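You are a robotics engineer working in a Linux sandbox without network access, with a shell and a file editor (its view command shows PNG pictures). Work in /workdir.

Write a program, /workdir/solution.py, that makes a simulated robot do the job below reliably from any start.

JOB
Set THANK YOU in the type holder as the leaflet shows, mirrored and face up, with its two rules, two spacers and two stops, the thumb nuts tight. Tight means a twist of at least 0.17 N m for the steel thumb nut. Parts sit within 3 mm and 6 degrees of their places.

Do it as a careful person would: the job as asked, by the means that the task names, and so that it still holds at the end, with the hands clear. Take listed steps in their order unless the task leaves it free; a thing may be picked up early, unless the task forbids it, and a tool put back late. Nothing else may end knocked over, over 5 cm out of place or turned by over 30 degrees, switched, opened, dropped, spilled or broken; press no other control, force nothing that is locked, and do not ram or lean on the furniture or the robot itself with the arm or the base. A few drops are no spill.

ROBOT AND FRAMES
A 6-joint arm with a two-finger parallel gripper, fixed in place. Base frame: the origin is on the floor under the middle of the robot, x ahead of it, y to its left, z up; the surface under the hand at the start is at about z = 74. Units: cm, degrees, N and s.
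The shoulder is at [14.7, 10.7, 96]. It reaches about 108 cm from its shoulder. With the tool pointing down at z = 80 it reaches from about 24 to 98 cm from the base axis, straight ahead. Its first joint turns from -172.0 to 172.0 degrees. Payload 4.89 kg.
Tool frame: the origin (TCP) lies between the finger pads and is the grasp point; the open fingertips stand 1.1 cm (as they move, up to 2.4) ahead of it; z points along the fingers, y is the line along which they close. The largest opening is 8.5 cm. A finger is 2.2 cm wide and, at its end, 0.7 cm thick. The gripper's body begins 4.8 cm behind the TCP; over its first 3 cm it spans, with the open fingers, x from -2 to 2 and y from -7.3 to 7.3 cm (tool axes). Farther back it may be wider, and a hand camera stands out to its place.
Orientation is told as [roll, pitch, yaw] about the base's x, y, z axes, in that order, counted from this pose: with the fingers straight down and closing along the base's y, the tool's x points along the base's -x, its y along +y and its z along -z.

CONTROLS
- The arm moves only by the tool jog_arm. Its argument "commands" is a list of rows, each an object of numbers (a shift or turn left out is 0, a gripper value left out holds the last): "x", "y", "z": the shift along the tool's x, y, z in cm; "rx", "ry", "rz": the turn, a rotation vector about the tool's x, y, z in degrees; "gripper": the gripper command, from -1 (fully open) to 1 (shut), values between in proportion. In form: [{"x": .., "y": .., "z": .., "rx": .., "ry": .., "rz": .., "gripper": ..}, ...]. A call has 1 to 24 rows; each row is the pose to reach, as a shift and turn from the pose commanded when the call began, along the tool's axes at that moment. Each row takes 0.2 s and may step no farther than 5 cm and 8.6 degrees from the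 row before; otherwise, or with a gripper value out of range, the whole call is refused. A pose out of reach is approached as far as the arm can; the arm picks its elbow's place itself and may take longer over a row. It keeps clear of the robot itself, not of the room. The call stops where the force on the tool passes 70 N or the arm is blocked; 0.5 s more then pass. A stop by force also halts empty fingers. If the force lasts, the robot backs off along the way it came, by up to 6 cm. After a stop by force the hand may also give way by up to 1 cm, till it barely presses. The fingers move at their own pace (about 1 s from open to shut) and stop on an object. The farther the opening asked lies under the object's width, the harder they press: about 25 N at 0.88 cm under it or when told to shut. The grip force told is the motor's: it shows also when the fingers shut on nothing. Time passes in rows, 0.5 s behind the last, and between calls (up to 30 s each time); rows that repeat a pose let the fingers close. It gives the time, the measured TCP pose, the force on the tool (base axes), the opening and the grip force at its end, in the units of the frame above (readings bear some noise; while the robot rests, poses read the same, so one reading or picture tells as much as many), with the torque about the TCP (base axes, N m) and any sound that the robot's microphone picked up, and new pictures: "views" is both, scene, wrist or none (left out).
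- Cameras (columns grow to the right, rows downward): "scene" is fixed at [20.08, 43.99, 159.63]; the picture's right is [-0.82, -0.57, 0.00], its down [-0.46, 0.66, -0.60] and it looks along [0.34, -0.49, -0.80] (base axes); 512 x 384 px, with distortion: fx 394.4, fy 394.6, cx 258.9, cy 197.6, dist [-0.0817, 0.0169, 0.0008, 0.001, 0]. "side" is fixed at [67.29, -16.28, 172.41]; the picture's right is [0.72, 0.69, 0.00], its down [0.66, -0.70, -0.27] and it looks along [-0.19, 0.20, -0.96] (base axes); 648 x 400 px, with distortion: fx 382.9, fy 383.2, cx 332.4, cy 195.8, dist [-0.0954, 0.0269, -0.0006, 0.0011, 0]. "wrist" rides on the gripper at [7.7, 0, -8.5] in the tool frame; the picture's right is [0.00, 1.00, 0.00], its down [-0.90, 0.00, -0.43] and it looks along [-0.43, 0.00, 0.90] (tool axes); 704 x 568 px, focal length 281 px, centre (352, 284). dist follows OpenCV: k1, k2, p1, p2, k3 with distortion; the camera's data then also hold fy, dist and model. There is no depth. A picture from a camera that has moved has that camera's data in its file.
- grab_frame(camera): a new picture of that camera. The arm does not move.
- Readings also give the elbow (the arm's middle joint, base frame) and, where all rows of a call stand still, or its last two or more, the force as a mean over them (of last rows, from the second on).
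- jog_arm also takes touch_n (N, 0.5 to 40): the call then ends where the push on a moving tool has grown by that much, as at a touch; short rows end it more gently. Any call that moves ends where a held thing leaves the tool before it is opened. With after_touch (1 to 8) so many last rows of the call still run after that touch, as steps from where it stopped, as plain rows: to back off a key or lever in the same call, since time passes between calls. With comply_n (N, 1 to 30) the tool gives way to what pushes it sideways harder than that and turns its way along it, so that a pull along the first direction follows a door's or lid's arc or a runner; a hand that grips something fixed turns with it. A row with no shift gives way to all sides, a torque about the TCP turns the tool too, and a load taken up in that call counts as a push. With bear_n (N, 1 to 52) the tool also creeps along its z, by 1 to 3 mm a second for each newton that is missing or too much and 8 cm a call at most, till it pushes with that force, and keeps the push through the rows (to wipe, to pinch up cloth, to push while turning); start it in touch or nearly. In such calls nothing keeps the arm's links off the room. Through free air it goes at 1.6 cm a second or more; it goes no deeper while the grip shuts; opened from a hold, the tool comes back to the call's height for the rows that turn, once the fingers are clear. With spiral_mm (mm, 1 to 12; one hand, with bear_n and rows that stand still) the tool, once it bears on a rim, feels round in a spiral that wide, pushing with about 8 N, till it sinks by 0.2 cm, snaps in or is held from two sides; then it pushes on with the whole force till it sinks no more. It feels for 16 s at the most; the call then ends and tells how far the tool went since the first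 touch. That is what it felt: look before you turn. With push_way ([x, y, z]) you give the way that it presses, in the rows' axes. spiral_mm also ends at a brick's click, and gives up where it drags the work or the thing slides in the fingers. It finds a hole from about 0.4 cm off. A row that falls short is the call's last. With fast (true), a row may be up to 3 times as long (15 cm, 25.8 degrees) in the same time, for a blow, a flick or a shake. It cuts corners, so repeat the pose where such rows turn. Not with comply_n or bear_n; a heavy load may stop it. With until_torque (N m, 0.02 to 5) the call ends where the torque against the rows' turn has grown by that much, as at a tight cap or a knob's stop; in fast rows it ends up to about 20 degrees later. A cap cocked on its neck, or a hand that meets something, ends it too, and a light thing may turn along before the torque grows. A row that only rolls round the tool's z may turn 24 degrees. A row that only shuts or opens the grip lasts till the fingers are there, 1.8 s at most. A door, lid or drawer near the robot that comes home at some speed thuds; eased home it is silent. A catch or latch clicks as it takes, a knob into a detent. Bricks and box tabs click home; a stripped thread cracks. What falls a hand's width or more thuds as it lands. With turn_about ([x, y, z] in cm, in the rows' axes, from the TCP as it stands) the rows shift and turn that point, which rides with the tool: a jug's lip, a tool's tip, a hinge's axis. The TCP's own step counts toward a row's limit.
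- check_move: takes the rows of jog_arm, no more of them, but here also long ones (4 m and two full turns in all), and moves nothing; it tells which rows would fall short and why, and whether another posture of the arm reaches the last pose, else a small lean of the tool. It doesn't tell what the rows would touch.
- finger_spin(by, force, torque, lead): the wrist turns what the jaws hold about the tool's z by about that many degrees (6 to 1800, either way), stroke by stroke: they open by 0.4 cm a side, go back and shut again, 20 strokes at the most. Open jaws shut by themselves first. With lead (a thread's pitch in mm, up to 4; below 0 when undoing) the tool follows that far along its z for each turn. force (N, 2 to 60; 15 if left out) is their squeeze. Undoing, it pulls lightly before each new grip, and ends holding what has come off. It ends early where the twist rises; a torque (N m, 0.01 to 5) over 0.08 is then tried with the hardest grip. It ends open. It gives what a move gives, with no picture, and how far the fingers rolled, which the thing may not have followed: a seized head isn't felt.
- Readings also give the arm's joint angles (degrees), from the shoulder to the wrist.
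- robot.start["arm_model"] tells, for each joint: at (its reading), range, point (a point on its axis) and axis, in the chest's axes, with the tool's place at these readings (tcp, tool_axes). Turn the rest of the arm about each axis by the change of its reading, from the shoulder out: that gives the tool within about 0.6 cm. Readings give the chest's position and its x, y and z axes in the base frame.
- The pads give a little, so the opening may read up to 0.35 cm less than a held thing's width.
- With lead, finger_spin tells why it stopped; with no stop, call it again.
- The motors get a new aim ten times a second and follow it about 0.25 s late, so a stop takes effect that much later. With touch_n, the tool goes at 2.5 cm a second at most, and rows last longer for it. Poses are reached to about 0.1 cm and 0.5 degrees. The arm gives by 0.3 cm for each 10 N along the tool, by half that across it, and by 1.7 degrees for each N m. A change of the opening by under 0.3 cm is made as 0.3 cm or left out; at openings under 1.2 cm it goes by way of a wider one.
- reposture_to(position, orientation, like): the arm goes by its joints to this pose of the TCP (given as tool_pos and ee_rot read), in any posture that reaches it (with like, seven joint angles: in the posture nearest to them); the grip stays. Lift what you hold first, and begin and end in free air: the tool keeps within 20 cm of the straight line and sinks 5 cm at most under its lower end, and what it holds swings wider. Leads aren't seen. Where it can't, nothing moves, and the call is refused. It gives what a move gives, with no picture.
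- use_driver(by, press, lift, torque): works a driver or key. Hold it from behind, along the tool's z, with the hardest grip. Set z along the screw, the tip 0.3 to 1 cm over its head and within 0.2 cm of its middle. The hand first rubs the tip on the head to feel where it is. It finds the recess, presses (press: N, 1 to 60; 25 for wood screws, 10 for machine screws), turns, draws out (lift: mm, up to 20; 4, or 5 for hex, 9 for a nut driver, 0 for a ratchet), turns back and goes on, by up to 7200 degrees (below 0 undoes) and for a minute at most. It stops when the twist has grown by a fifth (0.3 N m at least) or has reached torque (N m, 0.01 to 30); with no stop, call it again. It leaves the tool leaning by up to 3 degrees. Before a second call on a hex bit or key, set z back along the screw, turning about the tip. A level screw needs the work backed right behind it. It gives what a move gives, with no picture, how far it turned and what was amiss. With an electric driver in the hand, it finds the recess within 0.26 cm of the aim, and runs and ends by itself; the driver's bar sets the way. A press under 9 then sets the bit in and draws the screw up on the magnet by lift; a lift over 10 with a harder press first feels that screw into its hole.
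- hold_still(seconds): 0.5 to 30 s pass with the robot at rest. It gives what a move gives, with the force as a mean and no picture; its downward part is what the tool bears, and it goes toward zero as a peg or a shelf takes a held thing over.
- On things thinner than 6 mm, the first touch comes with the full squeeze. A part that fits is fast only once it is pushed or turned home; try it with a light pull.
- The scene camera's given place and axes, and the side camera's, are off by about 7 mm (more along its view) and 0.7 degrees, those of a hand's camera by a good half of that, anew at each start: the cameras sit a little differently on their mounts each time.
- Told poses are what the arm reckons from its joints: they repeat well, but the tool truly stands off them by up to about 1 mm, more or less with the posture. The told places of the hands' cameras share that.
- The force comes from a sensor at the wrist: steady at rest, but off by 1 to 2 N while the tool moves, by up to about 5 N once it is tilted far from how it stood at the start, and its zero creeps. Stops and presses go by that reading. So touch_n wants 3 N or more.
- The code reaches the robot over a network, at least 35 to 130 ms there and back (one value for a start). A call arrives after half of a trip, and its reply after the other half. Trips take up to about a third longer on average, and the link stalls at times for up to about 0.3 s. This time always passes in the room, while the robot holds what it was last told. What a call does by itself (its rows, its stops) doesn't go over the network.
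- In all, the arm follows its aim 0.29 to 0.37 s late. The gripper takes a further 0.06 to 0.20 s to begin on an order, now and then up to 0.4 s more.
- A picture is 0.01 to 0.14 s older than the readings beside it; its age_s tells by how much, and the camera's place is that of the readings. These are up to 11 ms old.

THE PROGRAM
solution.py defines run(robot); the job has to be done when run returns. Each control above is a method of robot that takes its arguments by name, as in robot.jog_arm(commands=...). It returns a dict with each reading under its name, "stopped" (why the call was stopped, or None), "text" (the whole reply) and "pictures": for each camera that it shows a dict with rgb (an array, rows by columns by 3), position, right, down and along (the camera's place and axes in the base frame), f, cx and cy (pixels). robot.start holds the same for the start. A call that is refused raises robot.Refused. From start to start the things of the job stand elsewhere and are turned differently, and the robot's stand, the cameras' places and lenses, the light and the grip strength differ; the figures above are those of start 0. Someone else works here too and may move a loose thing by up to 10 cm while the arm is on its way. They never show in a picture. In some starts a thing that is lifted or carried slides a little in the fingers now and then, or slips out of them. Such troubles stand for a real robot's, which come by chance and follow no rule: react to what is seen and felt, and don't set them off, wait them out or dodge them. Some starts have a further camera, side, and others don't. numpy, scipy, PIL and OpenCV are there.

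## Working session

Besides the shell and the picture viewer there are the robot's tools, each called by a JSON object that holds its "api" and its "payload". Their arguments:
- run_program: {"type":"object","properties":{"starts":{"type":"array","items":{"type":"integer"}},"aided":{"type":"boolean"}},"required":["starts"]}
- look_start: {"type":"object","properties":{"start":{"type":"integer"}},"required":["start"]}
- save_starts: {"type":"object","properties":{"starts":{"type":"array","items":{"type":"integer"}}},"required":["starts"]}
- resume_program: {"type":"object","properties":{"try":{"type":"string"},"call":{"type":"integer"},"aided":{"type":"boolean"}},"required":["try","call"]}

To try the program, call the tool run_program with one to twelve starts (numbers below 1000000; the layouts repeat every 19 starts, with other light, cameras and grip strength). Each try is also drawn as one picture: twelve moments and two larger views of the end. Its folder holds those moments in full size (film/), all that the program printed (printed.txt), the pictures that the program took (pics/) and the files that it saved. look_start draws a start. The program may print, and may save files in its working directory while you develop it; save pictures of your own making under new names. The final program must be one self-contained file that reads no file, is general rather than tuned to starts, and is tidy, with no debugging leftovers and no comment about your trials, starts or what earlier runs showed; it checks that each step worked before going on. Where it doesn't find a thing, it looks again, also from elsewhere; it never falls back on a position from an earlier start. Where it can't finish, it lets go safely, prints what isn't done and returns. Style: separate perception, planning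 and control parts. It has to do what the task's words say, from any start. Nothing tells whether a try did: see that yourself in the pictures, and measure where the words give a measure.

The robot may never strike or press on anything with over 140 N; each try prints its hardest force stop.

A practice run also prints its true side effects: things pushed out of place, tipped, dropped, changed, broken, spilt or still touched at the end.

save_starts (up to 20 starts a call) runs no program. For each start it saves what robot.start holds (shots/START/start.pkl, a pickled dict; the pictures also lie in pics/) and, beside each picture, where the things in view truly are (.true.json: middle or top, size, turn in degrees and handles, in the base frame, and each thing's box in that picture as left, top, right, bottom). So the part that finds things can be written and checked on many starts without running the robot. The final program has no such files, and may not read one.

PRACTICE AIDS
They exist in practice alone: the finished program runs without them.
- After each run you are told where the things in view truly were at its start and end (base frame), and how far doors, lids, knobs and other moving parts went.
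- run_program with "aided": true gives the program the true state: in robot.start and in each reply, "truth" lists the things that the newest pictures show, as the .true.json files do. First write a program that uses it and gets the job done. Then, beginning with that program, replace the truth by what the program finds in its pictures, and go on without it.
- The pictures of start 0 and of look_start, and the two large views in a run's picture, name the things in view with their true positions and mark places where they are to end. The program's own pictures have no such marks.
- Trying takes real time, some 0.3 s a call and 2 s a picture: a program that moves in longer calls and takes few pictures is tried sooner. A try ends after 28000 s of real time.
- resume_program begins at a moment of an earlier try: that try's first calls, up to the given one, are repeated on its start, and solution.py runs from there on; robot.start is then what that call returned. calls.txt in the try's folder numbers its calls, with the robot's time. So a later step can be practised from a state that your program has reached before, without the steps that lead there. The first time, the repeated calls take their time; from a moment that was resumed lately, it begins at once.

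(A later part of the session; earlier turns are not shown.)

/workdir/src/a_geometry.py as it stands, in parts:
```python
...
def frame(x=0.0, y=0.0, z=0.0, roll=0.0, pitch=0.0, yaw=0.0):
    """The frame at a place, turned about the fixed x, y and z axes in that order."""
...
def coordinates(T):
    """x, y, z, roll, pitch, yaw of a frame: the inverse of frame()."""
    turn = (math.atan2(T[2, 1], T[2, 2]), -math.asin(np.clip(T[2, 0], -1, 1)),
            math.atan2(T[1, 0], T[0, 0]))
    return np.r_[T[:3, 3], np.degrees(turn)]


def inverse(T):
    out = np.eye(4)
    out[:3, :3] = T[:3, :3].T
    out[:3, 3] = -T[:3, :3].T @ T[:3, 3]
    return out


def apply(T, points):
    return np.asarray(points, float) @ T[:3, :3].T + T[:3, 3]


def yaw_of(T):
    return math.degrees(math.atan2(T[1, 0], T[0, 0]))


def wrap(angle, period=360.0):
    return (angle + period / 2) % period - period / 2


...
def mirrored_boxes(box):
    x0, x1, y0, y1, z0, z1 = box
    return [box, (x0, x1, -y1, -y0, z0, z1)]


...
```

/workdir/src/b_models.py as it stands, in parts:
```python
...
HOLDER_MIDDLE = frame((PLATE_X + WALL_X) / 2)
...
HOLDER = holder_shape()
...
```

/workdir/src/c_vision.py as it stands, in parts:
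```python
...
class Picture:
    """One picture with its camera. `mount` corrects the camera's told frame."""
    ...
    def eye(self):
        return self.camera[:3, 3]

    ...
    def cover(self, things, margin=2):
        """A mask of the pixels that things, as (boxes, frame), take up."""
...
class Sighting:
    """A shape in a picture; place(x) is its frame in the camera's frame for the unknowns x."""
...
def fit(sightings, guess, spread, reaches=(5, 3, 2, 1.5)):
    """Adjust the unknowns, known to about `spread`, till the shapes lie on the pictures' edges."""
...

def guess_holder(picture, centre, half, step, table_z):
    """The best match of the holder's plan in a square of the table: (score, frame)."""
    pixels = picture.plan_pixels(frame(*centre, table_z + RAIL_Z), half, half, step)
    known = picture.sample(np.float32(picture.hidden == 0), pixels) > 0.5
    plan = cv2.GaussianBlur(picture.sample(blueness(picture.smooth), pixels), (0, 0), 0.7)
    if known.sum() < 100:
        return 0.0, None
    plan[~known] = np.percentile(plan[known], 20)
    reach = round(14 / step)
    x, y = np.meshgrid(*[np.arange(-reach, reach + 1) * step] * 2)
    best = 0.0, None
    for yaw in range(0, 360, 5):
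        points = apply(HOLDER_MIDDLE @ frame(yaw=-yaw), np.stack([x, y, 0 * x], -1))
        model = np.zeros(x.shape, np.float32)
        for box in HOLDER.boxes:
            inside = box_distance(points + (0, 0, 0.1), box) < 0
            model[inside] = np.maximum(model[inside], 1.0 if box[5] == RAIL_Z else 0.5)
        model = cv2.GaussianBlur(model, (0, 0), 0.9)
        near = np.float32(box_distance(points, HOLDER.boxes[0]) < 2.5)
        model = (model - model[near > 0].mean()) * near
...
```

```bash
cd /workdir && python3 - <<'EOF'
import re
s=open('src/c_vision.py').read()
s=s.replace('def guess_holder(picture, centre, half, step, table_z):','def guess_holder(picture, centre, half, step, table_z, yaws):').replace('for yaw in range(0, 360, 5):','for yaw in yaws:')
s+='''def calibrate(pictures, guesses):
    """The wrist camera's mount and the holder's frame, from pictures taken at several turns.

    `guesses` tell where each picture alone puts the holder. Returns (mount, holder, support).
    """
    middles = np.array([coordinates(T @ HOLDER_MIDDLE) for T in guesses])
    rows = np.vstack([np.c_[np.eye(2), -p.told[:2, :3]] for p in pictures] + [0.2 * np.eye(5)[2:]])
    start = np.linalg.lstsq(rows, np.r_[middles[:, :2].ravel(), 0, 0, 0], rcond=None)[0]
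    yaw = middles[0, 5] + np.mean(wrap(middles[:, 5] - middles[0, 5]))

    def holder(x):
        return frame(x[6], x[7], x[8], yaw=x[9]) @ inverse(HOLDER_MIDDLE)

    sightings = [Sighting(p, HOLDER, lambda x, p=p: inverse(p.told @ frame(*x[:6])) @ holder(x))
                 for p in pictures]
    result = fit(sightings, [*start[2:], 0, 0, 0, *start[:2], middles[0, 2], yaw],
                 [0.5] * 6 + [2, 2, 0.5, 5], (8, 6, 4, 3, 2, 1.5, 1.5))
    return frame(*result.x[:6]), holder(result.x), result.support


'''
open('src/c_vision.py','w').write(s)
s=open('src/b_models.py').read()
s+='''

CAMERA_IN_HAND = np.array([-7.7, 0.0, 8.5])
FINGER_HALF, FINGER_THICK, FULL_OPENING = 1.1, 0.75, 8.5


def finger_reach(opening):
    """How far the fingertips stand ahead of the TCP; they swing on links as they close."""
    return math.sqrt(5.715 ** 2 - (opening / 2 - 0.52) ** 2) - 3.24


def finger_boxes(opening):
    """The two fingers with their links, in the hand frame."""
    y, tip = opening / 2, -finger_reach(opening)
    return sum((mirrored_boxes(box) for box in (
        (-FINGER_HALF, FINGER_HALF, y, y + FINGER_THICK, tip, tip + 3.8),
        (-0.8, 0.8, y, y + 1.35, tip + 1.3, tip + 3.8),
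        (-1.95, 1.95, y, y + 1.9, tip + 3.6, tip + 7.0),
        (-1.4, 1.4, y, y + 3.6, tip + 4.4, tip + 7.0))), [])


def hand_boxes(opening):
    """The fingers, the gripper's body, the wrist and the camera, in the hand frame."""
    return finger_boxes(opening) + [(-2.0, 2.0, -7.3, 7.3, 4.6, 8.0), (-4.2, 4.2, -6.5, 6.5, 7.8, 14.0),
                                    (-6.0, 6.0, -6.0, 6.0, 14.0, 30.0), (-10.2, -4.0, -2.5, 2.5, 7.2, 12.5)]
'''+'\n\n'
open('src/b_models.py','w').write(s)
EOF
cat > src/e_kinematics.py <<'EOF'
# ======================================================================================
# Planning: what the arm reaches
# ======================================================================================

HAND_TO_TOOL = np.diag([-1.0, 1.0, -1.0, 1.0])


class Kinematics:
    """The arm's chain of joints, as the robot describes it at the start."""

    def __init__(self, start):
        model = start["arm_model"]
        chest = np.eye(4)
        chest[:3, :3], chest[:3, 3] = np.transpose(start["chest axes"]), start["chest position"]
        self.moving = [i for i, axis in enumerate(model["axis"]) if any(axis)]
        self.home = np.array(model["at"], float)[self.moving]
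        self.limits = np.array(model["range"], float)[self.moving]
        self.points = apply(chest, model["point"])[self.moving]
        self.axes = (np.array(model["axis"]) @ chest[:3, :3].T)[self.moving]
        self.axes /= np.linalg.norm(self.axes, axis=1, keepdims=True)
        self.hand = frame(*start["tool_pos"], *start["ee_rot"])
        self.column = self.points[0, :2]
        self.margins = np.array([5.0, 5.0, 12.0, 5.0, 5.0, 6.0])

    def bearing(self, point):
        """The direction of a point as seen from the first joint."""
        return math.degrees(math.atan2(point[1] - self.column[1], point[0] - self.column[0]))

    def radius(self, point):
        return math.dist(point[:2], self.column)

    def _forward(self, joints):
        turns = Rotation.from_rotvec(self.axes * np.radians(joints - self.home)[:, None]).as_matrix()
        T, points, axes = np.eye(4), [], []
        for turn, point, axis in zip(turns, self.points, self.axes):
            points.append(apply(T, point))
            axes.append(T[:3, :3] @ axis)
            step = np.eye(4)
            step[:3, :3], step[:3, 3] = turn, point - turn @ point
            T = T @ step
        T = T @ self.hand
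        return T, np.c_[np.cross(axes, T[:3, 3] - points), 30 * np.array(axes)].T

    def joints(self, hand):
        """The joint angles that put the hand at a frame with room to spare, or None."""
        swing = wrap(self.bearing(hand[:3, 3]) - self.bearing(self.hand[:3, 3]))
        joints = self.home + (swing, 0, 0, 0, 0, swing - yaw_of(hand) + yaw_of(self.hand))
        for _ in range(25):
            T, slopes = self._forward(joints)
            turn = Rotation.from_matrix(hand[:3, :3] @ T[:3, :3].T).as_rotvec()
            error = np.r_[hand[:3, 3] - T[:3, 3], 30 * turn]
            if np.abs(error).max() < 0.05:
                joints[-1] = wrap(joints[-1])
                inside = np.minimum(joints - self.limits[:, 0], self.limits[:, 1] - joints)
                return joints if (inside >= self.margins).all() else None
            step = np.degrees(np.linalg.solve(slopes.T @ slopes + 0.5 * np.eye(6), slopes.T @ error))
            joints = joints + step * min(1.0, 20 / np.abs(step).max())
        return None

    def winding(self, hand, joints):
        """The hand's yaw, counted on beyond a half turn as the wrist is wound."""
        change = joints - self.home
        rough = yaw_of(self.hand) + change[0] - change[-1]
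        return rough + wrap(yaw_of(hand) - rough)


EOF
cat > src/g_arm.py <<'EOF'
# ======================================================================================
# Control: the arm
# ======================================================================================

class Trouble(Exception):
    """A step did not work out."""


class Arm:
    """Moves of the hand frame, always reckoned from the measured pose."""

    ROW_SHIFT, ROW_TURN, ROWS = 4.6, 8.0, 24

    def __init__(self, robot):
        self.robot = robot
        self.kinematics = Kinematics(robot.start)
        self.mount = np.eye(4)
        self._read(robot.start)

    def _read(self, reply):
        self.reply = reply
        self.hand = frame(*reply["tool_pos"], *reply["ee_rot"])
        self.joints = np.array(reply["joint angles"], float)[self.kinematics.moving]
        self.opening = float(np.clip(reply["opening"], 0, FULL_OPENING))
        self.force = np.array(reply.get("mean force", reply["wrist_force"]), float)
        return reply

    def _rows(self, frames, opening=None):
        rows = []
        for T in frames:
            step = HAND_TO_TOOL @ inverse(self.hand) @ T @ HAND_TO_TOOL
            turn = Rotation.from_matrix(step[:3, :3]).as_rotvec(degrees=True)
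            row = dict(zip(("x", "y", "z", "rx", "ry", "rz"), map(float, np.r_[step[:3, 3], turn])))
            if opening is not None:
                row["gripper"] = float(np.clip(1 - 2 * opening / FULL_OPENING, -1, 1))
            rows.append(row)
        return rows

    def jog(self, frames, opening=None, **options):
        """Run through frames in one call; tells whether the call was stopped on the way."""
        reply = self.robot.jog_arm(commands=self._rows(frames, opening), **options)
        return bool(self._read(reply)["stopped"])

    def _polar(self, hand, joints):
        k, c = self.kinematics, coordinates(hand)
        return np.r_[k.radius(c), k.bearing(c), c[2:5], k.winding(hand, joints)]

    def _cartesian(self, polar):
        x, y = self.kinematics.column + polar[0] * frame(yaw=polar[1])[:2, 0]
        return frame(x, y, *polar[2:])

    def travel(self, *waypoints, opening=None):
        """Go through frames in free air, swinging round the column and unwinding the wrist."""
        path, last = [], self._polar(self.hand, self.joints)
        for T in waypoints:
            joints = self.kinematics.joints(T)
            if joints is None:
                joints = self.joints
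            goal = self._polar(T, joints)
            change = goal - last
            shift = math.hypot(change[0], change[2], math.radians(change[1]) * max(goal[0], last[0]))
            turn = math.hypot(np.abs(change[3:5]).sum(), change[5])
            count = max(1, math.ceil(shift / self.ROW_SHIFT), math.ceil(turn / self.ROW_TURN))
            path += [self._cartesian(last + change * (i + 1) / count) for i in range(count)]
            last = goal
        path.append(path[-1])
        for first in range(0, len(path), 20):
            if self.jog(path[first:first + 20], opening):
                raise Trouble("the arm was stopped on its way: " + str(self.reply["stopped"]))

    def look(self):
        """A wrist picture, with the hand masked."""
        picture = Picture(self.robot.grab_frame(camera="wrist")["pictures"]["wrist"], self.mount)
        picture.hand, picture.opening = self.hand, self.opening
        picture.hidden = picture.cover([(hand_boxes(self.opening)[:-2], self.hand)],
                                       3 if self.mount[:3, 3].any() else 16)
        return picture


EOF
cat > dev/survey_main.py <<'EOF'
import pickle
def camera_at(point,yaw,pitch=0):
    T=frame(yaw=yaw,pitch=pitch); T[:3,3]=np.array(point)-T[:3,:3]@CAMERA_IN_HAND
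    return T
def run(robot):
    arm=Arm(robot); k=arm.kinematics; log=[]
    sc,H=guess_holder(Picture(robot.start['pictures']['scene']),np.array([50,0.]),100,0.6,74,range(0,360,5))
    def view(target,h,yaw,pitch=0):
        for back in range(0,40,2):
            d=frame(yaw=k.bearing(target))[:2,0]
            for p in (pitch,pitch-0.9*back):
                T=camera_at([*(target[:2]-d*back),74+h],yaw,p)
                if k.joints(T) is not None:
                    if back and p==pitch and back>4: continue
                    arm.travel(T); pic=arm.look(); log.append(pic); print(np.round(coordinates(T),1),np.round(coordinates(inverse(T)@arm.hand),2),back); return pic
    M=H@HOLDER_MIDDLE; y0=yaw_of(H)
    pic=view(apply(M,[0,-3,0]),30,y0+90)
    sc,H=guess_holder(pic,M[:2,3],24,0.3,74,np.r_[y0-10:y0+11:2,y0+170:y0+191:2]); print(sc,coordinates(H))
    M=H@HOLDER_MIDDLE; y0=yaw_of(H); pics=[pic]; G=[H]
    for off,h,yaw,pitch in [((-3,0),20,0,0),((0,1),24,90,20),((3,0),20,180,0),((0,-7),18,90,-18)]:
        pic=view(apply(M,[*off,0]),h,y0+yaw,pitch)
        sc,T=guess_holder(pic,M[:2,3],16,0.2,74,np.r_[y0-3:y0+4:1.5]); print(round(sc,2),np.round(coordinates(T),1)); pics.append(pic); G.append(T)
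    arm.mount,H,sup=calibrate(pics,G); print('CAL',np.round(coordinates(arm.mount),3),np.round(coordinates(H),3),sup)
    M=H@HOLDER_MIDDLE
    for off in [(0,-19),(-27,-19),(-27,9),(0,7),(27,9),(27,-19)]:
        view(apply(M,[*off,0]),30,y0+90)
    pickle.dump(dict(H=H,mount=arm.mount,pics=[dict(rgb=p.rgb,told=p.told,hand=p.hand,opening=p.opening,f=p.focal[0]) for p in log]),open('log.pkl','wb'))
    # small-step response
    T=H@frame(-5,2.3,7); arm.travel(T@frame(z=4),T,opening=2.5)
    for i in range(4):
        print('settle',np.round(coordinates(inverse(T)@arm.hand),2)); arm.jog([T])
    for d in [(0,0,-1),(0,0,-1),(0,.05,0),(0,.05,0),(0,.05,0),(0,-.05,0),(0,-.05,0),(0,-.05,0),(.05,0,0),(.05,0,0),(-.05,0,0),(-.05,0,0),(0,0,1),(0,0,0,0,0,.2),(0,0,0,0,0,.2),(0,0,0,0,0,-.2),(0,0,0,0,0,-.2)]:
        A=arm.hand; arm.jog([A@frame(*d)]); print(d,np.round(coordinates(inverse(A)@arm.hand),2))
EOF
cat src/a_geometry.py src/b_models.py src/c_vision.py src/e_kinematics.py src/g_arm.py dev/survey_main.py > solution.py
```

```text
(no output)
```

{"api": "run_program", "payload": {"starts": [0,15], "aided": true}}

```text
start 0: the program ran to its end; ended at 53 s after 44 calls; force stops 0; side effects: none; picture: runs/005_start0/film.png
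truly, at the start (base frame, cm): brass letter t middle [61.2, 32.0, 75.2], turned -98.0 degrees; brass letter h middle [73.8, 14.1, 75.2], turned -139.0 degrees; brass letter a middle [45.2, 28.8, 75.2], turned 22.0 degrees; brass letter n middle [51.6, 17.8, 75.2], turned 153.0 degrees; brass letter k middle [69.0, 12.9, 75.2], turned 96.0 degrees; blank spacer middle [48.9, -29.1, 75.0], turned -58.0 degrees; brass letter y middle [56.4, 14.6, 75.2], turned 115.0 degrees; brass letter o middle [70.7, 29.1, 75.2], turned 130.0 degrees; brass letter u middle [43.5, 3.8, 75.2], turned 122.0 degrees; blank spacer middle [64.1, -26.3, 75.0], turned -166.0 degrees; brass rule middle [50.7, -19.2, 75.2], turned 35.0 degrees; line stop middle [44.2, -10.3, 75.0], turned 2.0 degrees; brass rule middle [42.3, -2.2, 75.2], turned 13.0 degrees; line stop middle [61.6, -12.4, 75.0], turned -118.0 degrees; steel thumb nut middle [73.0, -18.1, 74.6], turned 49.0 degrees; steel thumb nut middle [70.8, -13.3, 74.6], turned 33.0 degrees
truly, at the end (base frame, cm): brass letter t middle [61.2, 32.0, 75.2], turned -98.0 degrees; brass letter h middle [73.8, 14.1, 75.2], turned -139.0 degrees; brass letter a middle [45.2, 28.8, 75.2], turned 22.0 degrees; brass letter n middle [51.6, 17.8, 75.2], turned 153.0 degrees; brass letter k middle [69.0, 12.9, 75.2], turned 96.0 degrees; blank spacer middle [48.9, -29.1, 75.0], turned -58.0 degrees; brass letter y middle [56.4, 14.6, 75.2], turned 115.0 degrees; brass letter o middle [70.7, 29.1, 75.2], turned 130.0 degrees; brass letter u middle [43.5, 3.8, 75.2], turned 122.0 degrees; blank spacer middle [64.1, -26.3, 75.0], turned -166.0 degrees; brass rule middle [50.7, -19.2, 75.2], turned 35.0 degrees; line stop middle [44.2, -10.3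, 75.0], turned 2.0 degrees; brass rule middle [42.3, -2.2, 75.2], turned 13.0 degrees; line stop middle [61.6, -12.4, 75.0], turned -118.0 degrees; steel thumb nut middle [73.0, -18.1, 74.6], turned 49.0 degrees; steel thumb nut middle [70.8, -13.3, 74.6], turned 33.0 degrees
[63.7  1.8 95.5  0.   0.  -0. ] [ 0.   -0.05 -0.01 -0.1  -0.    0.1 ] 0
0.8960797786712646 [ 61.7    -6.715  74.      0.     -0.    -90.   ]
[ 61.7  -2.9  85.5   0.    0.  -90. ] [-0.03 -0.08  0.    0.   -0.   -0.3 ] 0
0.9 [ 61.9  -5.9  74.    0.   -0.  -90. ]
[67.   1.8 87.4  0.  20.  -0. ] [ 0.01 -0.05  0.05 -0.07  0.    0.19] 0
0.86 [ 61.5  -6.7  74.    0.   -0.  -90. ]
[61.7  6.5 85.5  0.   0.  90. ] [ 0.05 -0.02 -0.04  0.1  -0.1   0.1 ] 0
0.85 [ 62.1  -6.9  74.    0.   -0.  -90. ]
[ 64.6   1.8  86.3   0.  -18.   -0. ] [-0.02  0.01  0.06  0.13 -0.2   0.09] 0
0.8 [ 61.7  -6.7  74.    0.   -0.  -90. ]
CAL [ 0.26   0.484 -0.222 -0.076 -0.283 -0.095] [ 62.074  -6.596  74.068   0.     -0.    -89.758] 0.9278414369773924
[50.7  1.8 95.5  0.   0.  -0. ] [ 0.04  0.08 -0.03 -0.1   0.1  -0.1 ] 0
[50.6 28.8 95.5  0.   0.  -0. ] [ 0.08  0.01  0.03 -0.2   0.1  -0.1 ] 0
[78.6 29.  95.5  0.   0.  -0. ] [ 0.04 -0.1   0.05  0.   -0.   -0.1 ] 0
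[76.7  1.9 95.5  0.   0.  -0. ] [-0.01  0.01 -0.13  0.1  -0.   -0.1 ] 0
[ 78.9 -25.   95.5   0.    0.   -0. ] [ 0.08  0.02  0.03  0.1  -0.   -0.1 ] 0
[ 50.9 -25.2  95.5   0.    0.   -0. ] [-0.04 -0.12 -0.07  0.   -0.1  -0.1 ] 0
settle [-0.11 -0.16 -0.06  0.   -0.1   0.26]
settle [ 0.03  0.03  0.04  0.1  -0.1   0.26]
settle [-0.04  0.03 -0.04 -0.2   0.3  -0.24]
settle [-0.01  0.04  0.06  0.1  -0.1  -0.24]
(0, 0, -1) [-0.07 -0.06 -0.97 -0.1  -0.   -0.  ]
(0, 0, -1) [ 0.02  0.02 -0.96  0.1  -0.    0.  ]
(0, 0.05, 0) [-0.   -0.02 -0.07 -0.   -0.   -0.  ]
(0, 0.05, 0) [ 0.03  0.16 -0.01 -0.   -0.   -0.  ]
(0, 0.05, 0) [ 0.    0.    0.01 -0.   -0.   -0.  ]
(0, -0.05, 0) [-0.   -0.   -0.01 -0.   -0.   -0.  ]
(0, -0.05, 0) [ 0.  0.  0. -0. -0. -0.]
(0, -0.05, 0) [-0.05 -0.14  0.01 -0.   -0.   -0.  ]
(0.05, 0, 0) [ 0.09  0.04  0.01 -0.   -0.   -0.  ]
(0.05, 0, 0) [ 0.    0.01 -0.   -0.   -0.   -0.  ]
(-0.05, 0, 0) [ 0.  0.  0. -0. -0. -0.]
(-0.05, 0, 0) [-0.08 -0.06 -0.01 -0.   -0.   -0.  ]
(0, 0, 1) [-0.01 -0.02  0.96 -0.   -0.   -0.  ]
(0, 0, 0, 0, 0, 0.2) [ 0.    0.    0.04 -0.   -0.   -0.  ]
(0, 0, 0, 0, 0, 0.2) [0.  0.  0.  0.  0.  0.5]
(0, 0, 0, 0, 0, -0.2) [ 0.  0.  0. -0. -0. -0.]
(0, 0, 0, 0, 0, -0.2) [ 0.   0.   0.  -0.  -0.  -0.5]

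start 15: the program ran to its end; ended at 53 s after 44 calls; force stops 0; side effects: none; picture: runs/005_start15/film.png
truly, at the start (base frame, cm): brass letter t middle [20.6, 87.8, 75.2], turned 23.0 degrees; brass letter h middle [27.5, 83.0, 75.2], turned -62.0 degrees; brass letter a middle [17.0, 74.4, 75.2], turned -155.0 degrees; brass letter n middle [26.1, 68.5, 75.2], turned -152.0 degrees; brass letter k middle [29.0, 89.2, 75.2], turned -77.0 degrees; blank spacer middle [41.6, 48.5, 75.0], turned 167.0 degrees; brass letter y middle [36.0, 82.5, 75.2], turned 160.0 degrees; brass letter o middle [28.2, 72.4, 75.2], turned -128.0 degrees; brass letter u middle [54.9, 62.5, 75.2], turned -115.0 degrees; blank spacer middle [71.7, 54.2, 75.0], turned 91.0 degrees; brass rule middle [31.6, 57.2, 75.2], turned -108.0 degrees; line stop middle [61.9, 59.6, 75.0], turned -136.0 degrees; brass rule middle [44.4, 54.6, 75.2], turned 124.0 degrees; line stop middle [72.3, 45.8, 75.0], turned 16.0 degrees; steel thumb nut middle [55.4, 51.7, 74.6], turned 117.0 degrees; steel thumb nut middle [28.3, 47.1, 74.6], turned -18.0 degrees
truly, at the end (base frame, cm): brass letter t middle [20.6, 87.8, 75.2], turned 23.0 degrees; brass letter h middle [27.5, 83.0, 75.2], turned -62.0 degrees; brass letter a middle [17.0, 74.4, 75.2], turned -155.0 degrees; brass letter n middle [26.1, 68.5, 75.2], turned -152.0 degrees; brass letter k middle [29.0, 89.2, 75.2], turned -77.0 degrees; blank spacer middle [41.6, 48.5, 75.0], turned 167.0 degrees; brass letter y middle [36.0, 82.5, 75.2], turned 160.0 degrees; brass letter o middle [28.2, 72.4, 75.2], turned -128.0 degrees; brass letter u middle [54.9, 62.5, 75.2], turned -115.0 degrees; blank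 spacer middle [71.7, 54.2, 75.0], turned 91.0 degrees; brass rule middle [31.6, 57.2, 75.2], turned -108.0 degrees; line stop middle [61.9, 59.6, 75.0], turned -136.0 degrees; brass rule middle [44.4, 54.6, 75.2], turned 124.0 degrees; line stop middle [72.3, 45.8, 75.0], turned 16.0 degrees; steel thumb nut middle [55.4, 51.7, 74.6], turned 117.0 degrees; steel thumb nut middle [28.3, 47.1, 74.6], turned -18.0 degrees
[46.7 77.7 95.5  0.   0.  45. ] [-0.    0.    0.04  0.1  -0.2   0.  ] 0
0.9172576069831848 [ 48.52101424  68.07898576  74.           0.          -0.
 -45.        ]
[ 45.8  70.8  85.5   0.    0.  -45. ] [-0.01 -0.02  0.06 -0.1   0.1   0.2 ] 0
0.86 [ 48.8  67.5  74.    0.   -0.  -46.5]
[44.3 73.2 87.8  0.  14.6 45. ] [-0.02  0.   -0.07 -0.05  0.2  -0.19] 6
0.8 [ 48.2  67.7  74.    0.   -0.  -46.5]
[ 39.2  77.4  85.5   0.    0.  135. ] [ 0.   -0.06  0.03 -0.3   0.2  -0.  ] 0
0.86 [ 47.8  67.3  74.    0.   -0.  -46.5]
[ 44.6  76.2  86.3   0.  -18.   45. ] [ 0.01 -0.01 -0.02  0.07 -0.   -0.1 ] 0
0.84 [ 48.4  67.9  74.    0.   -0.  -46.5]
CAL [-0.308 -0.045 -0.556  0.198 -0.284 -0.042] [ 48.482  67.451  74.124   0.     -0.    -44.882] 0.9025437727122564
[34.5 65.4 95.5  0.   0.  45. ] [-0.03 -0.05  0.   -0.1  -0.1   0.2 ] 0
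[15.4 84.5 95.5  0.   0.  45. ] [0.06 0.04 0.05 0.   0.3  0.1 ] 0
[ 32.4  88.3  98.    0.  -16.2  45. ] [ 0.   -0.15  0.02  0.04 -0.1  -0.19] 18
[50.6 79.1 96.3  0.  -5.4 45. ] [ 0.01  0.1  -0.06 -0.1  -0.1   0.  ] 6
[69.6 62.6 96.3  0.  -5.4 45. ] [-0.03 -0.04 -0.02  0.1   0.    0.  ] 6
[53.6 46.4 95.5  0.   0.  45. ] [-0.11  0.08  0.02  0.   -0.2   0.  ] 0
settle [ 0.01  0.01 -0.05 -0.6   0.1  -0.12]
settle [ 0.03  0.01  0.01  0.2  -0.1  -0.12]
settle [ 0.02  0.01 -0.    0.1  -0.1  -0.12]
settle [-0.05 -0.02  0.02 -0.1   0.3   0.38]
(0, 0, -1) [ 0.01 -0.   -1.07 -0.    0.   -0.  ]
(0, 0, -1) [-0.01 -0.01 -0.93 -0.    0.   -0.  ]
(0, 0.05, 0) [ 0.  0.  0. -0.  0. -0.]
(0, 0.05, 0) [-0.06  0.1   0.02 -0.    0.   -0.  ]
(0, 0.05, 0) [ 0.13  0.04 -0.   -0.    0.   -0.  ]
(0, -0.05, 0) [ 0.  0.  0. -0.  0. -0.]
(0, -0.05, 0) [-0.1  -0.03 -0.01 -0.    0.   -0.  ]
(0, -0.05, 0) [ 0.03 -0.11  0.01 -0.    0.   -0.  ]
(0.05, 0, 0) [-0.01  0.01 -0.   -0.    0.   -0.  ]
(0.05, 0, 0) [ 0.11  0.04 -0.   -0.    0.   -0.  ]
(-0.05, 0, 0) [-0.01  0.01 -0.   -0.    0.   -0.  ]
(-0.05, 0, 0) [-0.08 -0.04 -0.01 -0.    0.   -0.  ]
(0, 0, 1) [-0.02  0.02  0.98  0.1   0.   -0.  ]
(0, 0, 0, 0, 0, 0.2) [ 0.    0.    0.02 -0.1  -0.    0.  ]
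(0, 0, 0, 0, 0, 0.2) [0.  0.  0.  0.  0.  0.5]
(0, 0, 0, 0, 0, -0.2) [ 0.  0.  0.  0. -0. -0.]
(0, 0, 0, 0, 0, -0.2) [ 0.   0.   0.  -0.  -0.  -0.5]
```

```bash
cd /workdir && cat > dev/q_main.py <<'EOF'
def run(robot):
    arm=Arm(robot)
    T=frame(60,10,85,yaw=-60); arm.travel(T,opening=2.5)
    def raw(**k):
        r=robot.jog_arm(commands=[k]); arm._read(r); return r
    for ax,d,n in (('x',.02,16),('y',.02,16),('y',-.02,12),('z',.02,12),('rz',.1,12),('ry',.1,8),('rx',.1,8)):
        A=arm.hand; print(ax,d)
        for i in range(n):
            r=raw(**{ax:d}); print('  ',np.round(coordinates(inverse(A)@arm.hand),2).tolist(),r['tool_pos'],r['ee_rot'])
    for kw in (dict(touch_n=5),dict(comply_n=5)):
        A=arm.hand; print(kw)
        for i in range(10):
            r=robot.jog_arm(commands=[dict(y=.02)],**kw); arm._read(r); print('  ',np.round(coordinates(inverse(A)@arm.hand),2).tolist(),r['tool_pos'],r['ee_rot'])
EOF
cat src/a_geometry.py src/b_models.py src/c_vision.py src/e_kinematics.py src/g_arm.py dev/q_main.py > solution.py
```

```text
(no output)
```

{"api": "run_program", "payload": {"starts": [0], "aided": true}}

```text
start 0: the program ran to its end; ended at 96 s after 105 calls; force stops 0; side effects: none; picture: runs/006_start0/film.png
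truly, at the start (base frame, cm): brass letter t middle [61.2, 32.0, 75.2], turned -98.0 degrees; brass letter h middle [73.8, 14.1, 75.2], turned -139.0 degrees; brass letter a middle [45.2, 28.8, 75.2], turned 22.0 degrees; brass letter n middle [51.6, 17.8, 75.2], turned 153.0 degrees; brass letter k middle [69.0, 12.9, 75.2], turned 96.0 degrees; blank spacer middle [48.9, -29.1, 75.0], turned -58.0 degrees; brass letter y middle [56.4, 14.6, 75.2], turned 115.0 degrees; brass letter o middle [70.7, 29.1, 75.2], turned 130.0 degrees; brass letter u middle [43.5, 3.8, 75.2], turned 122.0 degrees; blank spacer middle [64.1, -26.3, 75.0], turned -166.0 degrees; brass rule middle [50.7, -19.2, 75.2], turned 35.0 degrees; line stop middle [44.2, -10.3, 75.0], turned 2.0 degrees; brass rule middle [42.3, -2.2, 75.2], turned 13.0 degrees; line stop middle [61.6, -12.4, 75.0], turned -118.0 degrees; steel thumb nut middle [73.0, -18.1, 74.6], turned 49.0 degrees; steel thumb nut middle [70.8, -13.3, 74.6], turned 33.0 degrees
truly, at the end (base frame, cm): brass letter t middle [61.2, 32.0, 75.2], turned -98.0 degrees; brass letter h middle [73.8, 14.1, 75.2], turned -139.0 degrees; brass letter a middle [45.2, 28.8, 75.2], turned 22.0 degrees; brass letter n middle [51.6, 17.8, 75.2], turned 153.0 degrees; brass letter k middle [69.0, 12.9, 75.2], turned 96.0 degrees; blank spacer middle [48.9, -29.1, 75.0], turned -58.0 degrees; brass letter y middle [56.4, 14.6, 75.2], turned 115.0 degrees; brass letter o middle [70.7, 29.1, 75.2], turned 130.0 degrees; brass letter u middle [43.5, 3.8, 75.2], turned 122.0 degrees; blank spacer middle [64.1, -26.3, 75.0], turned -166.0 degrees; brass rule middle [50.7, -19.2, 75.2], turned 35.0 degrees; line stop middle [44.2, -10.3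, 75.0], turned 2.0 degrees; brass rule middle [42.3, -2.2, 75.2], turned 13.0 degrees; line stop middle [61.6, -12.4, 75.0], turned -118.0 degrees; steel thumb nut middle [73.0, -18.1, 74.6], turned 49.0 degrees; steel thumb nut middle [70.8, -13.3, 74.6], turned 33.0 degrees
.01, -0.0, 0.0, 0.0, 0.5, -0.5] [59.93, 10.28, 84.77] [0.0, 0.5, -61.5]
   [0.01, -0.0, 0.0, 0.0, 0.5, -0.5] [59.93, 10.28, 84.77] [0.0, 0.5, -61.5]
   [0.01, -0.0, 0.0, 0.0, 0.5, -0.5] [59.93, 10.28, 84.77] [0.0, 0.5, -61.5]
rx 0.1
   [0.0, 0.0, 0.0, -0.0, 0.0, -0.0] [59.93, 10.28, 84.77] [0.0, 0.5, -61.5]
   [0.0, 0.0, 0.0, -0.0, 0.0, -0.0] [59.93, 10.28, 84.77] [0.0, 0.5, -61.5]
   [0.0, 0.0, 0.0, -0.0, 0.0, -0.0] [59.93, 10.28, 84.77] [0.0, 0.5, -61.5]
   [0.02, -0.05, 0.03, -0.4, 0.3, 0.4] [59.89, 10.24, 84.8] [-0.4, 0.8, -61.1]
   [0.02, -0.05, 0.04, -0.4, 0.3, 0.4] [59.89, 10.24, 84.81] [-0.4, 0.8, -61.1]
   [0.02, -0.06, 0.04, -0.4, 0.3, 0.4] [59.89, 10.23, 84.81] [-0.4, 0.8, -61.1]
   [0.02, -0.05, 0.04, -0.9, 0.3, 0.4] [59.9, 10.24, 84.81] [-0.9, 0.8, -61.1]
   [0.02, -0.05, 0.04, -0.9, 0.3, 0.4] [59.9, 10.24, 84.81] [-0.9, 0.8, -61.1]
{'touch_n': 5}
   [0.0, 0.0, 0.0, -0.0, 0.0, -0.0] [59.9, 10.24, 84.81] [-0.9, 0.8, -61.1]
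   [0.0, 0.0, 0.0, -0.0, 0.0, -0.0] [59.9, 10.24, 84.81] [-0.9, 0.8, -61.1]
   [-0.03, 0.11, -0.07, -0.0, 0.0, -0.0] [59.98, 10.32, 84.74] [-0.9, 0.8, -61.1]
   [-0.03, 0.11, -0.06, -0.0, 0.0, -0.0] [59.98, 10.32, 84.75] [-0.9, 0.8, -61.1]
   [-0.03, 0.11, -0.07, -0.0, 0.0, -0.0] [59.98, 10.32, 84.74] [-0.9, 0.8, -61.1]
   [-0.03, 0.11, -0.07, -0.0, 0.0, -0.0] [59.98, 10.32, 84.74] [-0.9, 0.8, -61.1]
   [-0.01, 0.19, -0.07, -0.0, 0.0, -0.0] [60.06, 10.34, 84.74] [-0.9, 0.8, -61.1]
   [-0.01, 0.19, -0.07, -0.0, 0.0, -0.0] [60.06, 10.34, 84.74] [-0.9, 0.8, -61.1]
   [-0.01, 0.19, -0.07, -0.0, 0.0, -0.0] [60.06, 10.34, 84.74] [-0.9, 0.8, -61.1]
   [-0.01, 0.19, -0.07, -0.0, 0.0, -0.0] [60.06, 10.34, 84.74] [-0.9, 0.8, -61.1]
{'comply_n': 5}
   [0.0, 0.0, 0.0, -0.0, 0.0, -0.0] [60.06, 10.34, 84.74] [-0.9, 0.8, -61.1]
   [-0.01, 0.1, -0.01, -0.0, 0.0, -0.0] [60.14, 10.4, 84.73] [-0.9, 0.8, -61.1]
   [-0.01, 0.1, -0.01, -0.0, 0.0, -0.0] [60.14, 10.4, 84.73] [-0.9, 0.8, -61.1]
   [-0.01, 0.1, -0.01, -0.0, 0.0, -0.0] [60.14, 10.4, 84.73] [-0.9, 0.8, -61.1]
   [-0.01, 0.1, -0.01, -0.0, 0.0, -0.0] [60.14, 10.4, 84.73] [-0.9, 0.8, -61.1]
   [-0.01, 0.1, -0.01, -0.0, 0.0, -0.0] [60.14, 10.4, 84.73] [-0.9, 0.8, -61.1]
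   [-0.05, 0.2, -0.03, -0.0, 0.0, -0.0] [60.21, 10.48, 84.71] [-0.9, 0.8, -61.1]
   [-0.04, 0.19, -0.02, -0.0, 0.0, -0.0] [60.21, 10.47, 84.72] [-0.9, 0.8, -61.1]
   [-0.04, 0.19, -0.02, -0.0, 0.0, -0.0] [60.21, 10.47, 84.72] [-0.9, 0.8, -61.1]
   [-0.05, 0.2, -0.02, -0.0, 0.0, -0.0] [60.21, 10.48, 84.72] [-0.9, 0.8, -61.1]
```

```bash
cd /workdir && cat runs/006_start0/printed.txt | cut -c1-100 | head -64
```

```text
x 0.02
   [0.01, -0.0, 0.0, 0.0, -0.0, 0.0] [59.96, 9.93, 84.98] [0.0, 0.0, -60.0]
   [0.01, -0.0, 0.0, 0.0, -0.0, 0.0] [59.96, 9.93, 84.98] [0.0, 0.0, -60.0]
   [0.01, -0.0, 0.0, 0.0, -0.0, 0.0] [59.96, 9.93, 84.98] [0.0, 0.0, -60.0]
   [0.01, -0.0, 0.0, 0.0, -0.0, 0.0] [59.96, 9.93, 84.98] [0.0, 0.0, -60.0]
   [-0.1, 0.01, 0.0, 0.0, -0.0, 0.0] [59.92, 10.03, 84.98] [0.0, 0.0, -60.0]
   [-0.09, 0.01, 0.0, 0.0, -0.0, 0.0] [59.92, 10.02, 84.98] [0.0, 0.0, -60.0]
   [-0.09, 0.01, 0.0, 0.0, -0.0, 0.0] [59.92, 10.02, 84.98] [0.0, 0.0, -60.0]
   [-0.09, 0.01, 0.0, 0.0, -0.0, 0.0] [59.92, 10.02, 84.98] [0.0, 0.0, -60.0]
   [-0.09, 0.01, 0.0, 0.0, -0.0, 0.0] [59.92, 10.02, 84.98] [0.0, 0.0, -60.0]
   [-0.19, -0.02, 0.0, 0.0, -0.0, 0.0] [59.85, 10.1, 84.98] [0.0, 0.0, -60.0]
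   [-0.19, -0.02, 0.0, 0.0, -0.0, 0.0] [59.85, 10.1, 84.98] [0.0, 0.0, -60.0]
   [-0.19, -0.02, 0.0, 0.0, -0.0, 0.0] [59.85, 10.1, 84.98] [0.0, 0.0, -60.0]
   [-0.19, -0.02, 0.0, 0.0, -0.0, 0.0] [59.85, 10.1, 84.98] [0.0, 0.0, -60.0]
   [-0.32, 0.07, 0.01, 0.0, -0.0, 0.0] [59.86, 10.25, 84.99] [0.0, 0.0, -60.0]
   [-0.3, 0.06, 0.01, 0.0, -0.0, 0.0] [59.86, 10.23, 84.99] [0.0, 0.0, -60.0]
   [-0.3, 0.06, 0.01, 0.0, -0.0, 0.0] [59.86, 10.23, 84.99] [0.0, 0.0, -60.0]
y 0.02
   [0.0, 0.0, 0.0, 0.0, -0.0, 0.0] [59.86, 10.23, 84.99] [0.0, 0.0, -60.0]
   [0.0, 0.0, 0.0, 0.0, -0.0, 0.0] [59.86, 10.23, 84.99] [0.0, 0.0, -60.0]
   [-0.01, 0.01, 0.0, 0.0, -0.0, 0.0] [59.86, 10.24, 84.99] [0.0, 0.0, -60.0]
   [-0.01, 0.01, 0.0, 0.0, -0.0, 0.0] [59.86, 10.24, 84.99] [0.0, 0.0, -60.0]
   [-0.0, 0.12, -0.02, 0.0, -0.0, 0.0] [59.96, 10.29, 84.97] [0.0, 0.0, -60.0]
   [0.01, 0.11, -0.02, 0.0, -0.0, 0.0] [59.96, 10.28, 84.97] [0.0, 0.0, -60.0]
   [0.01, 0.11, -0.02, 0.0, -0.0, 0.0] [59.96, 10.28, 84.97] [0.0, 0.0, -60.0]
   [0.01, 0.11, -0.02, 0.0, -0.0, 0.0] [59.96, 10.28, 84.97] [0.0, 0.0, -60.0]
   [0.01, 0.11, -0.02, 0.0, -0.0, 0.0] [59.96, 10.28, 84.97] [0.0, 0.0, -60.0]
   [-0.02, 0.22, -0.01, 0.0, -0.0, 0.0] [60.04, 10.36, 84.98] [0.0, 0.0, -60.0]
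   [-0.01, 0.22, -0.01, 0.0, -0.0, 0.0] [60.04, 10.35, 84.98] [0.0, 0.0, -60.0]
   [-0.01, 0.22, -0.01, 0.0, -0.0, 0.0] [60.04, 10.35, 84.98] [0.0, 0.0, -60.0]
   [-0.01, 0.22, -0.01, 0.0, -0.0, 0.0] [60.04, 10.35, 84.98] [0.0, 0.0, -60.0]
   [-0.01, 0.22, -0.01, 0.0, -0.0, 0.0] [60.04, 10.35, 84.98] [0.0, 0.0, -60.0]
   [-0.03, 0.29, 0.0, 0.0, -0.0, 0.0] [60.1, 10.4, 84.99] [0.0, 0.0, -60.0]
   [-0.03, 0.29, 0.0, 0.0, -0.0, 0.0] [60.1, 10.4, 84.99] [0.0, 0.0, -60.0]
y -0.02
   [0.0, 0.0, 0.0, 0.0, -0.0, 0.0] [60.1, 10.4, 84.99] [0.0, 0.0, -60.0]
   [0.0, 0.0, 0.0, 0.0, -0.0, 0.0] [60.1, 10.4, 84.99] [0.0, 0.0, -60.0]
   [0.0, 0.0, 0.0, 0.0, -0.0, 0.0] [60.1, 10.4, 84.99] [0.0, 0.0, -60.0]
   [0.03, -0.1, -0.01, 0.0, -0.0, 0.0] [60.03, 10.32, 84.98] [0.0, 0.0, -60.0]
   [0.03, -0.1, -0.01, 0.0, -0.0, 0.0] [60.03, 10.33, 84.98] [0.0, 0.0, -60.0]
   [0.03, -0.1, -0.01, 0.0, -0.0, 0.0] [60.03, 10.33, 84.98] [0.0, 0.0, -60.0]
   [0.03, -0.1, -0.01, 0.0, -0.0, 0.0] [60.03, 10.33, 84.98] [0.0, 0.0, -60.0]
   [0.03, -0.1, -0.01, 0.0, -0.0, 0.0] [60.03, 10.33, 84.98] [0.0, 0.0, -60.0]
   [0.02, -0.21, -0.02, 0.0, -0.0, 0.0] [59.93, 10.28, 84.97] [0.0, 0.0, -60.0]
   [0.02, -0.21, -0.02, 0.0, -0.0, 0.0] [59.93, 10.28, 84.97] [0.0, 0.0, -60.0]
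   [0.02, -0.21, -0.02, 0.0, -0.0, 0.0] [59.93, 10.28, 84.97] [0.0, 0.0, -60.0]
   [0.02, -0.21, -0.02, 0.0, -0.0, 0.0] [59.93, 10.28, 84.97] [0.0, 0.0, -60.0]
z 0.02
   [0.0, 0.0, 0.0, 0.0, -0.0, 0.0] [59.93, 10.28, 84.97] [0.0, 0.0, -60.0]
   [0.0, 0.0, 0.0, 0.0, -0.0, 0.0] [59.93, 10.28, 84.97] [0.0, 0.0, -60.0]
   [0.0, 0.0, 0.0, 0.0, -0.0, 0.0] [59.93, 10.28, 84.97] [0.0, 0.0, -60.0]
   [0.0, 0.01, -0.1, 0.0, -0.0, 0.0] [59.94, 10.28, 84.87] [0.0, 0.0, -60.0]
   [0.0, 0.01, -0.1, 0.0, -0.0, 0.0] [59.94, 10.28, 84.87] [0.0, 0.0, -60.0]
   [-0.0, 0.01, -0.1, 0.0, -0.0, 0.0] [59.94, 10.29, 84.87] [0.0, 0.0, -60.0]
   [0.0, 0.01, -0.1, 0.0, -0.0, 0.0] [59.94, 10.28, 84.87] [0.0, 0.0, -60.0]
   [0.0, 0.01, -0.1, 0.0, -0.0, 0.0] [59.94, 10.28, 84.87] [0.0, 0.0, -60.0]
   [-0.01, 0.01, -0.2, 0.0, -0.0, 0.0] [59.93, 10.29, 84.77] [0.0, 0.0, -60.0]
   [-0.01, 0.01, -0.2, 0.0, -0.0, 0.0] [59.93, 10.29, 84.77] [0.0, 0.0, -60.0]
   [-0.01, 0.01, -0.2, 0.0, -0.0, 0.0] [59.93, 10.29, 84.77] [0.0, 0.0, -60.0]
   [-0.01, 0.01, -0.2, 0.0, -0.0, 0.0] [59.93, 10.29, 84.77] [0.0, 0.0, -60.0]
rz 0.1
   [0.0, 0.0, 0.0, 0.0, -0.0, 0.0] [59.93, 10.29, 84.77] [0.0, 0.0, -60.0]
   [0.0, 0.0, 0.0, 0.0, -0.0, 0.0] [59.93, 10.29, 84.77] [0.0, 0.0, -60.0]
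   [0.0, 0.0, 0.0, 0.0, -0.0, -0.5] [59.93, 10.29, 84.77] [0.0, 0.0, -60.5]
```

```bash
cd /workdir && python3 - <<'EOF'
s=open('dev/survey_main.py').read()
s=s[:s.index('    # small-step')]
s=s.replace('def run(robot):','def run(robot):\n    f=open("log.txt","w")\n    def print(*a): f.write(" ".join(map(str,a))+"\\n"); f.flush()')
open('dev/survey_main.py','w').write(s)
EOF
cat src/a_geometry.py src/b_models.py src/c_vision.py src/e_kinematics.py src/g_arm.py dev/survey_main.py > solution.py
```

```text
(no output)
```

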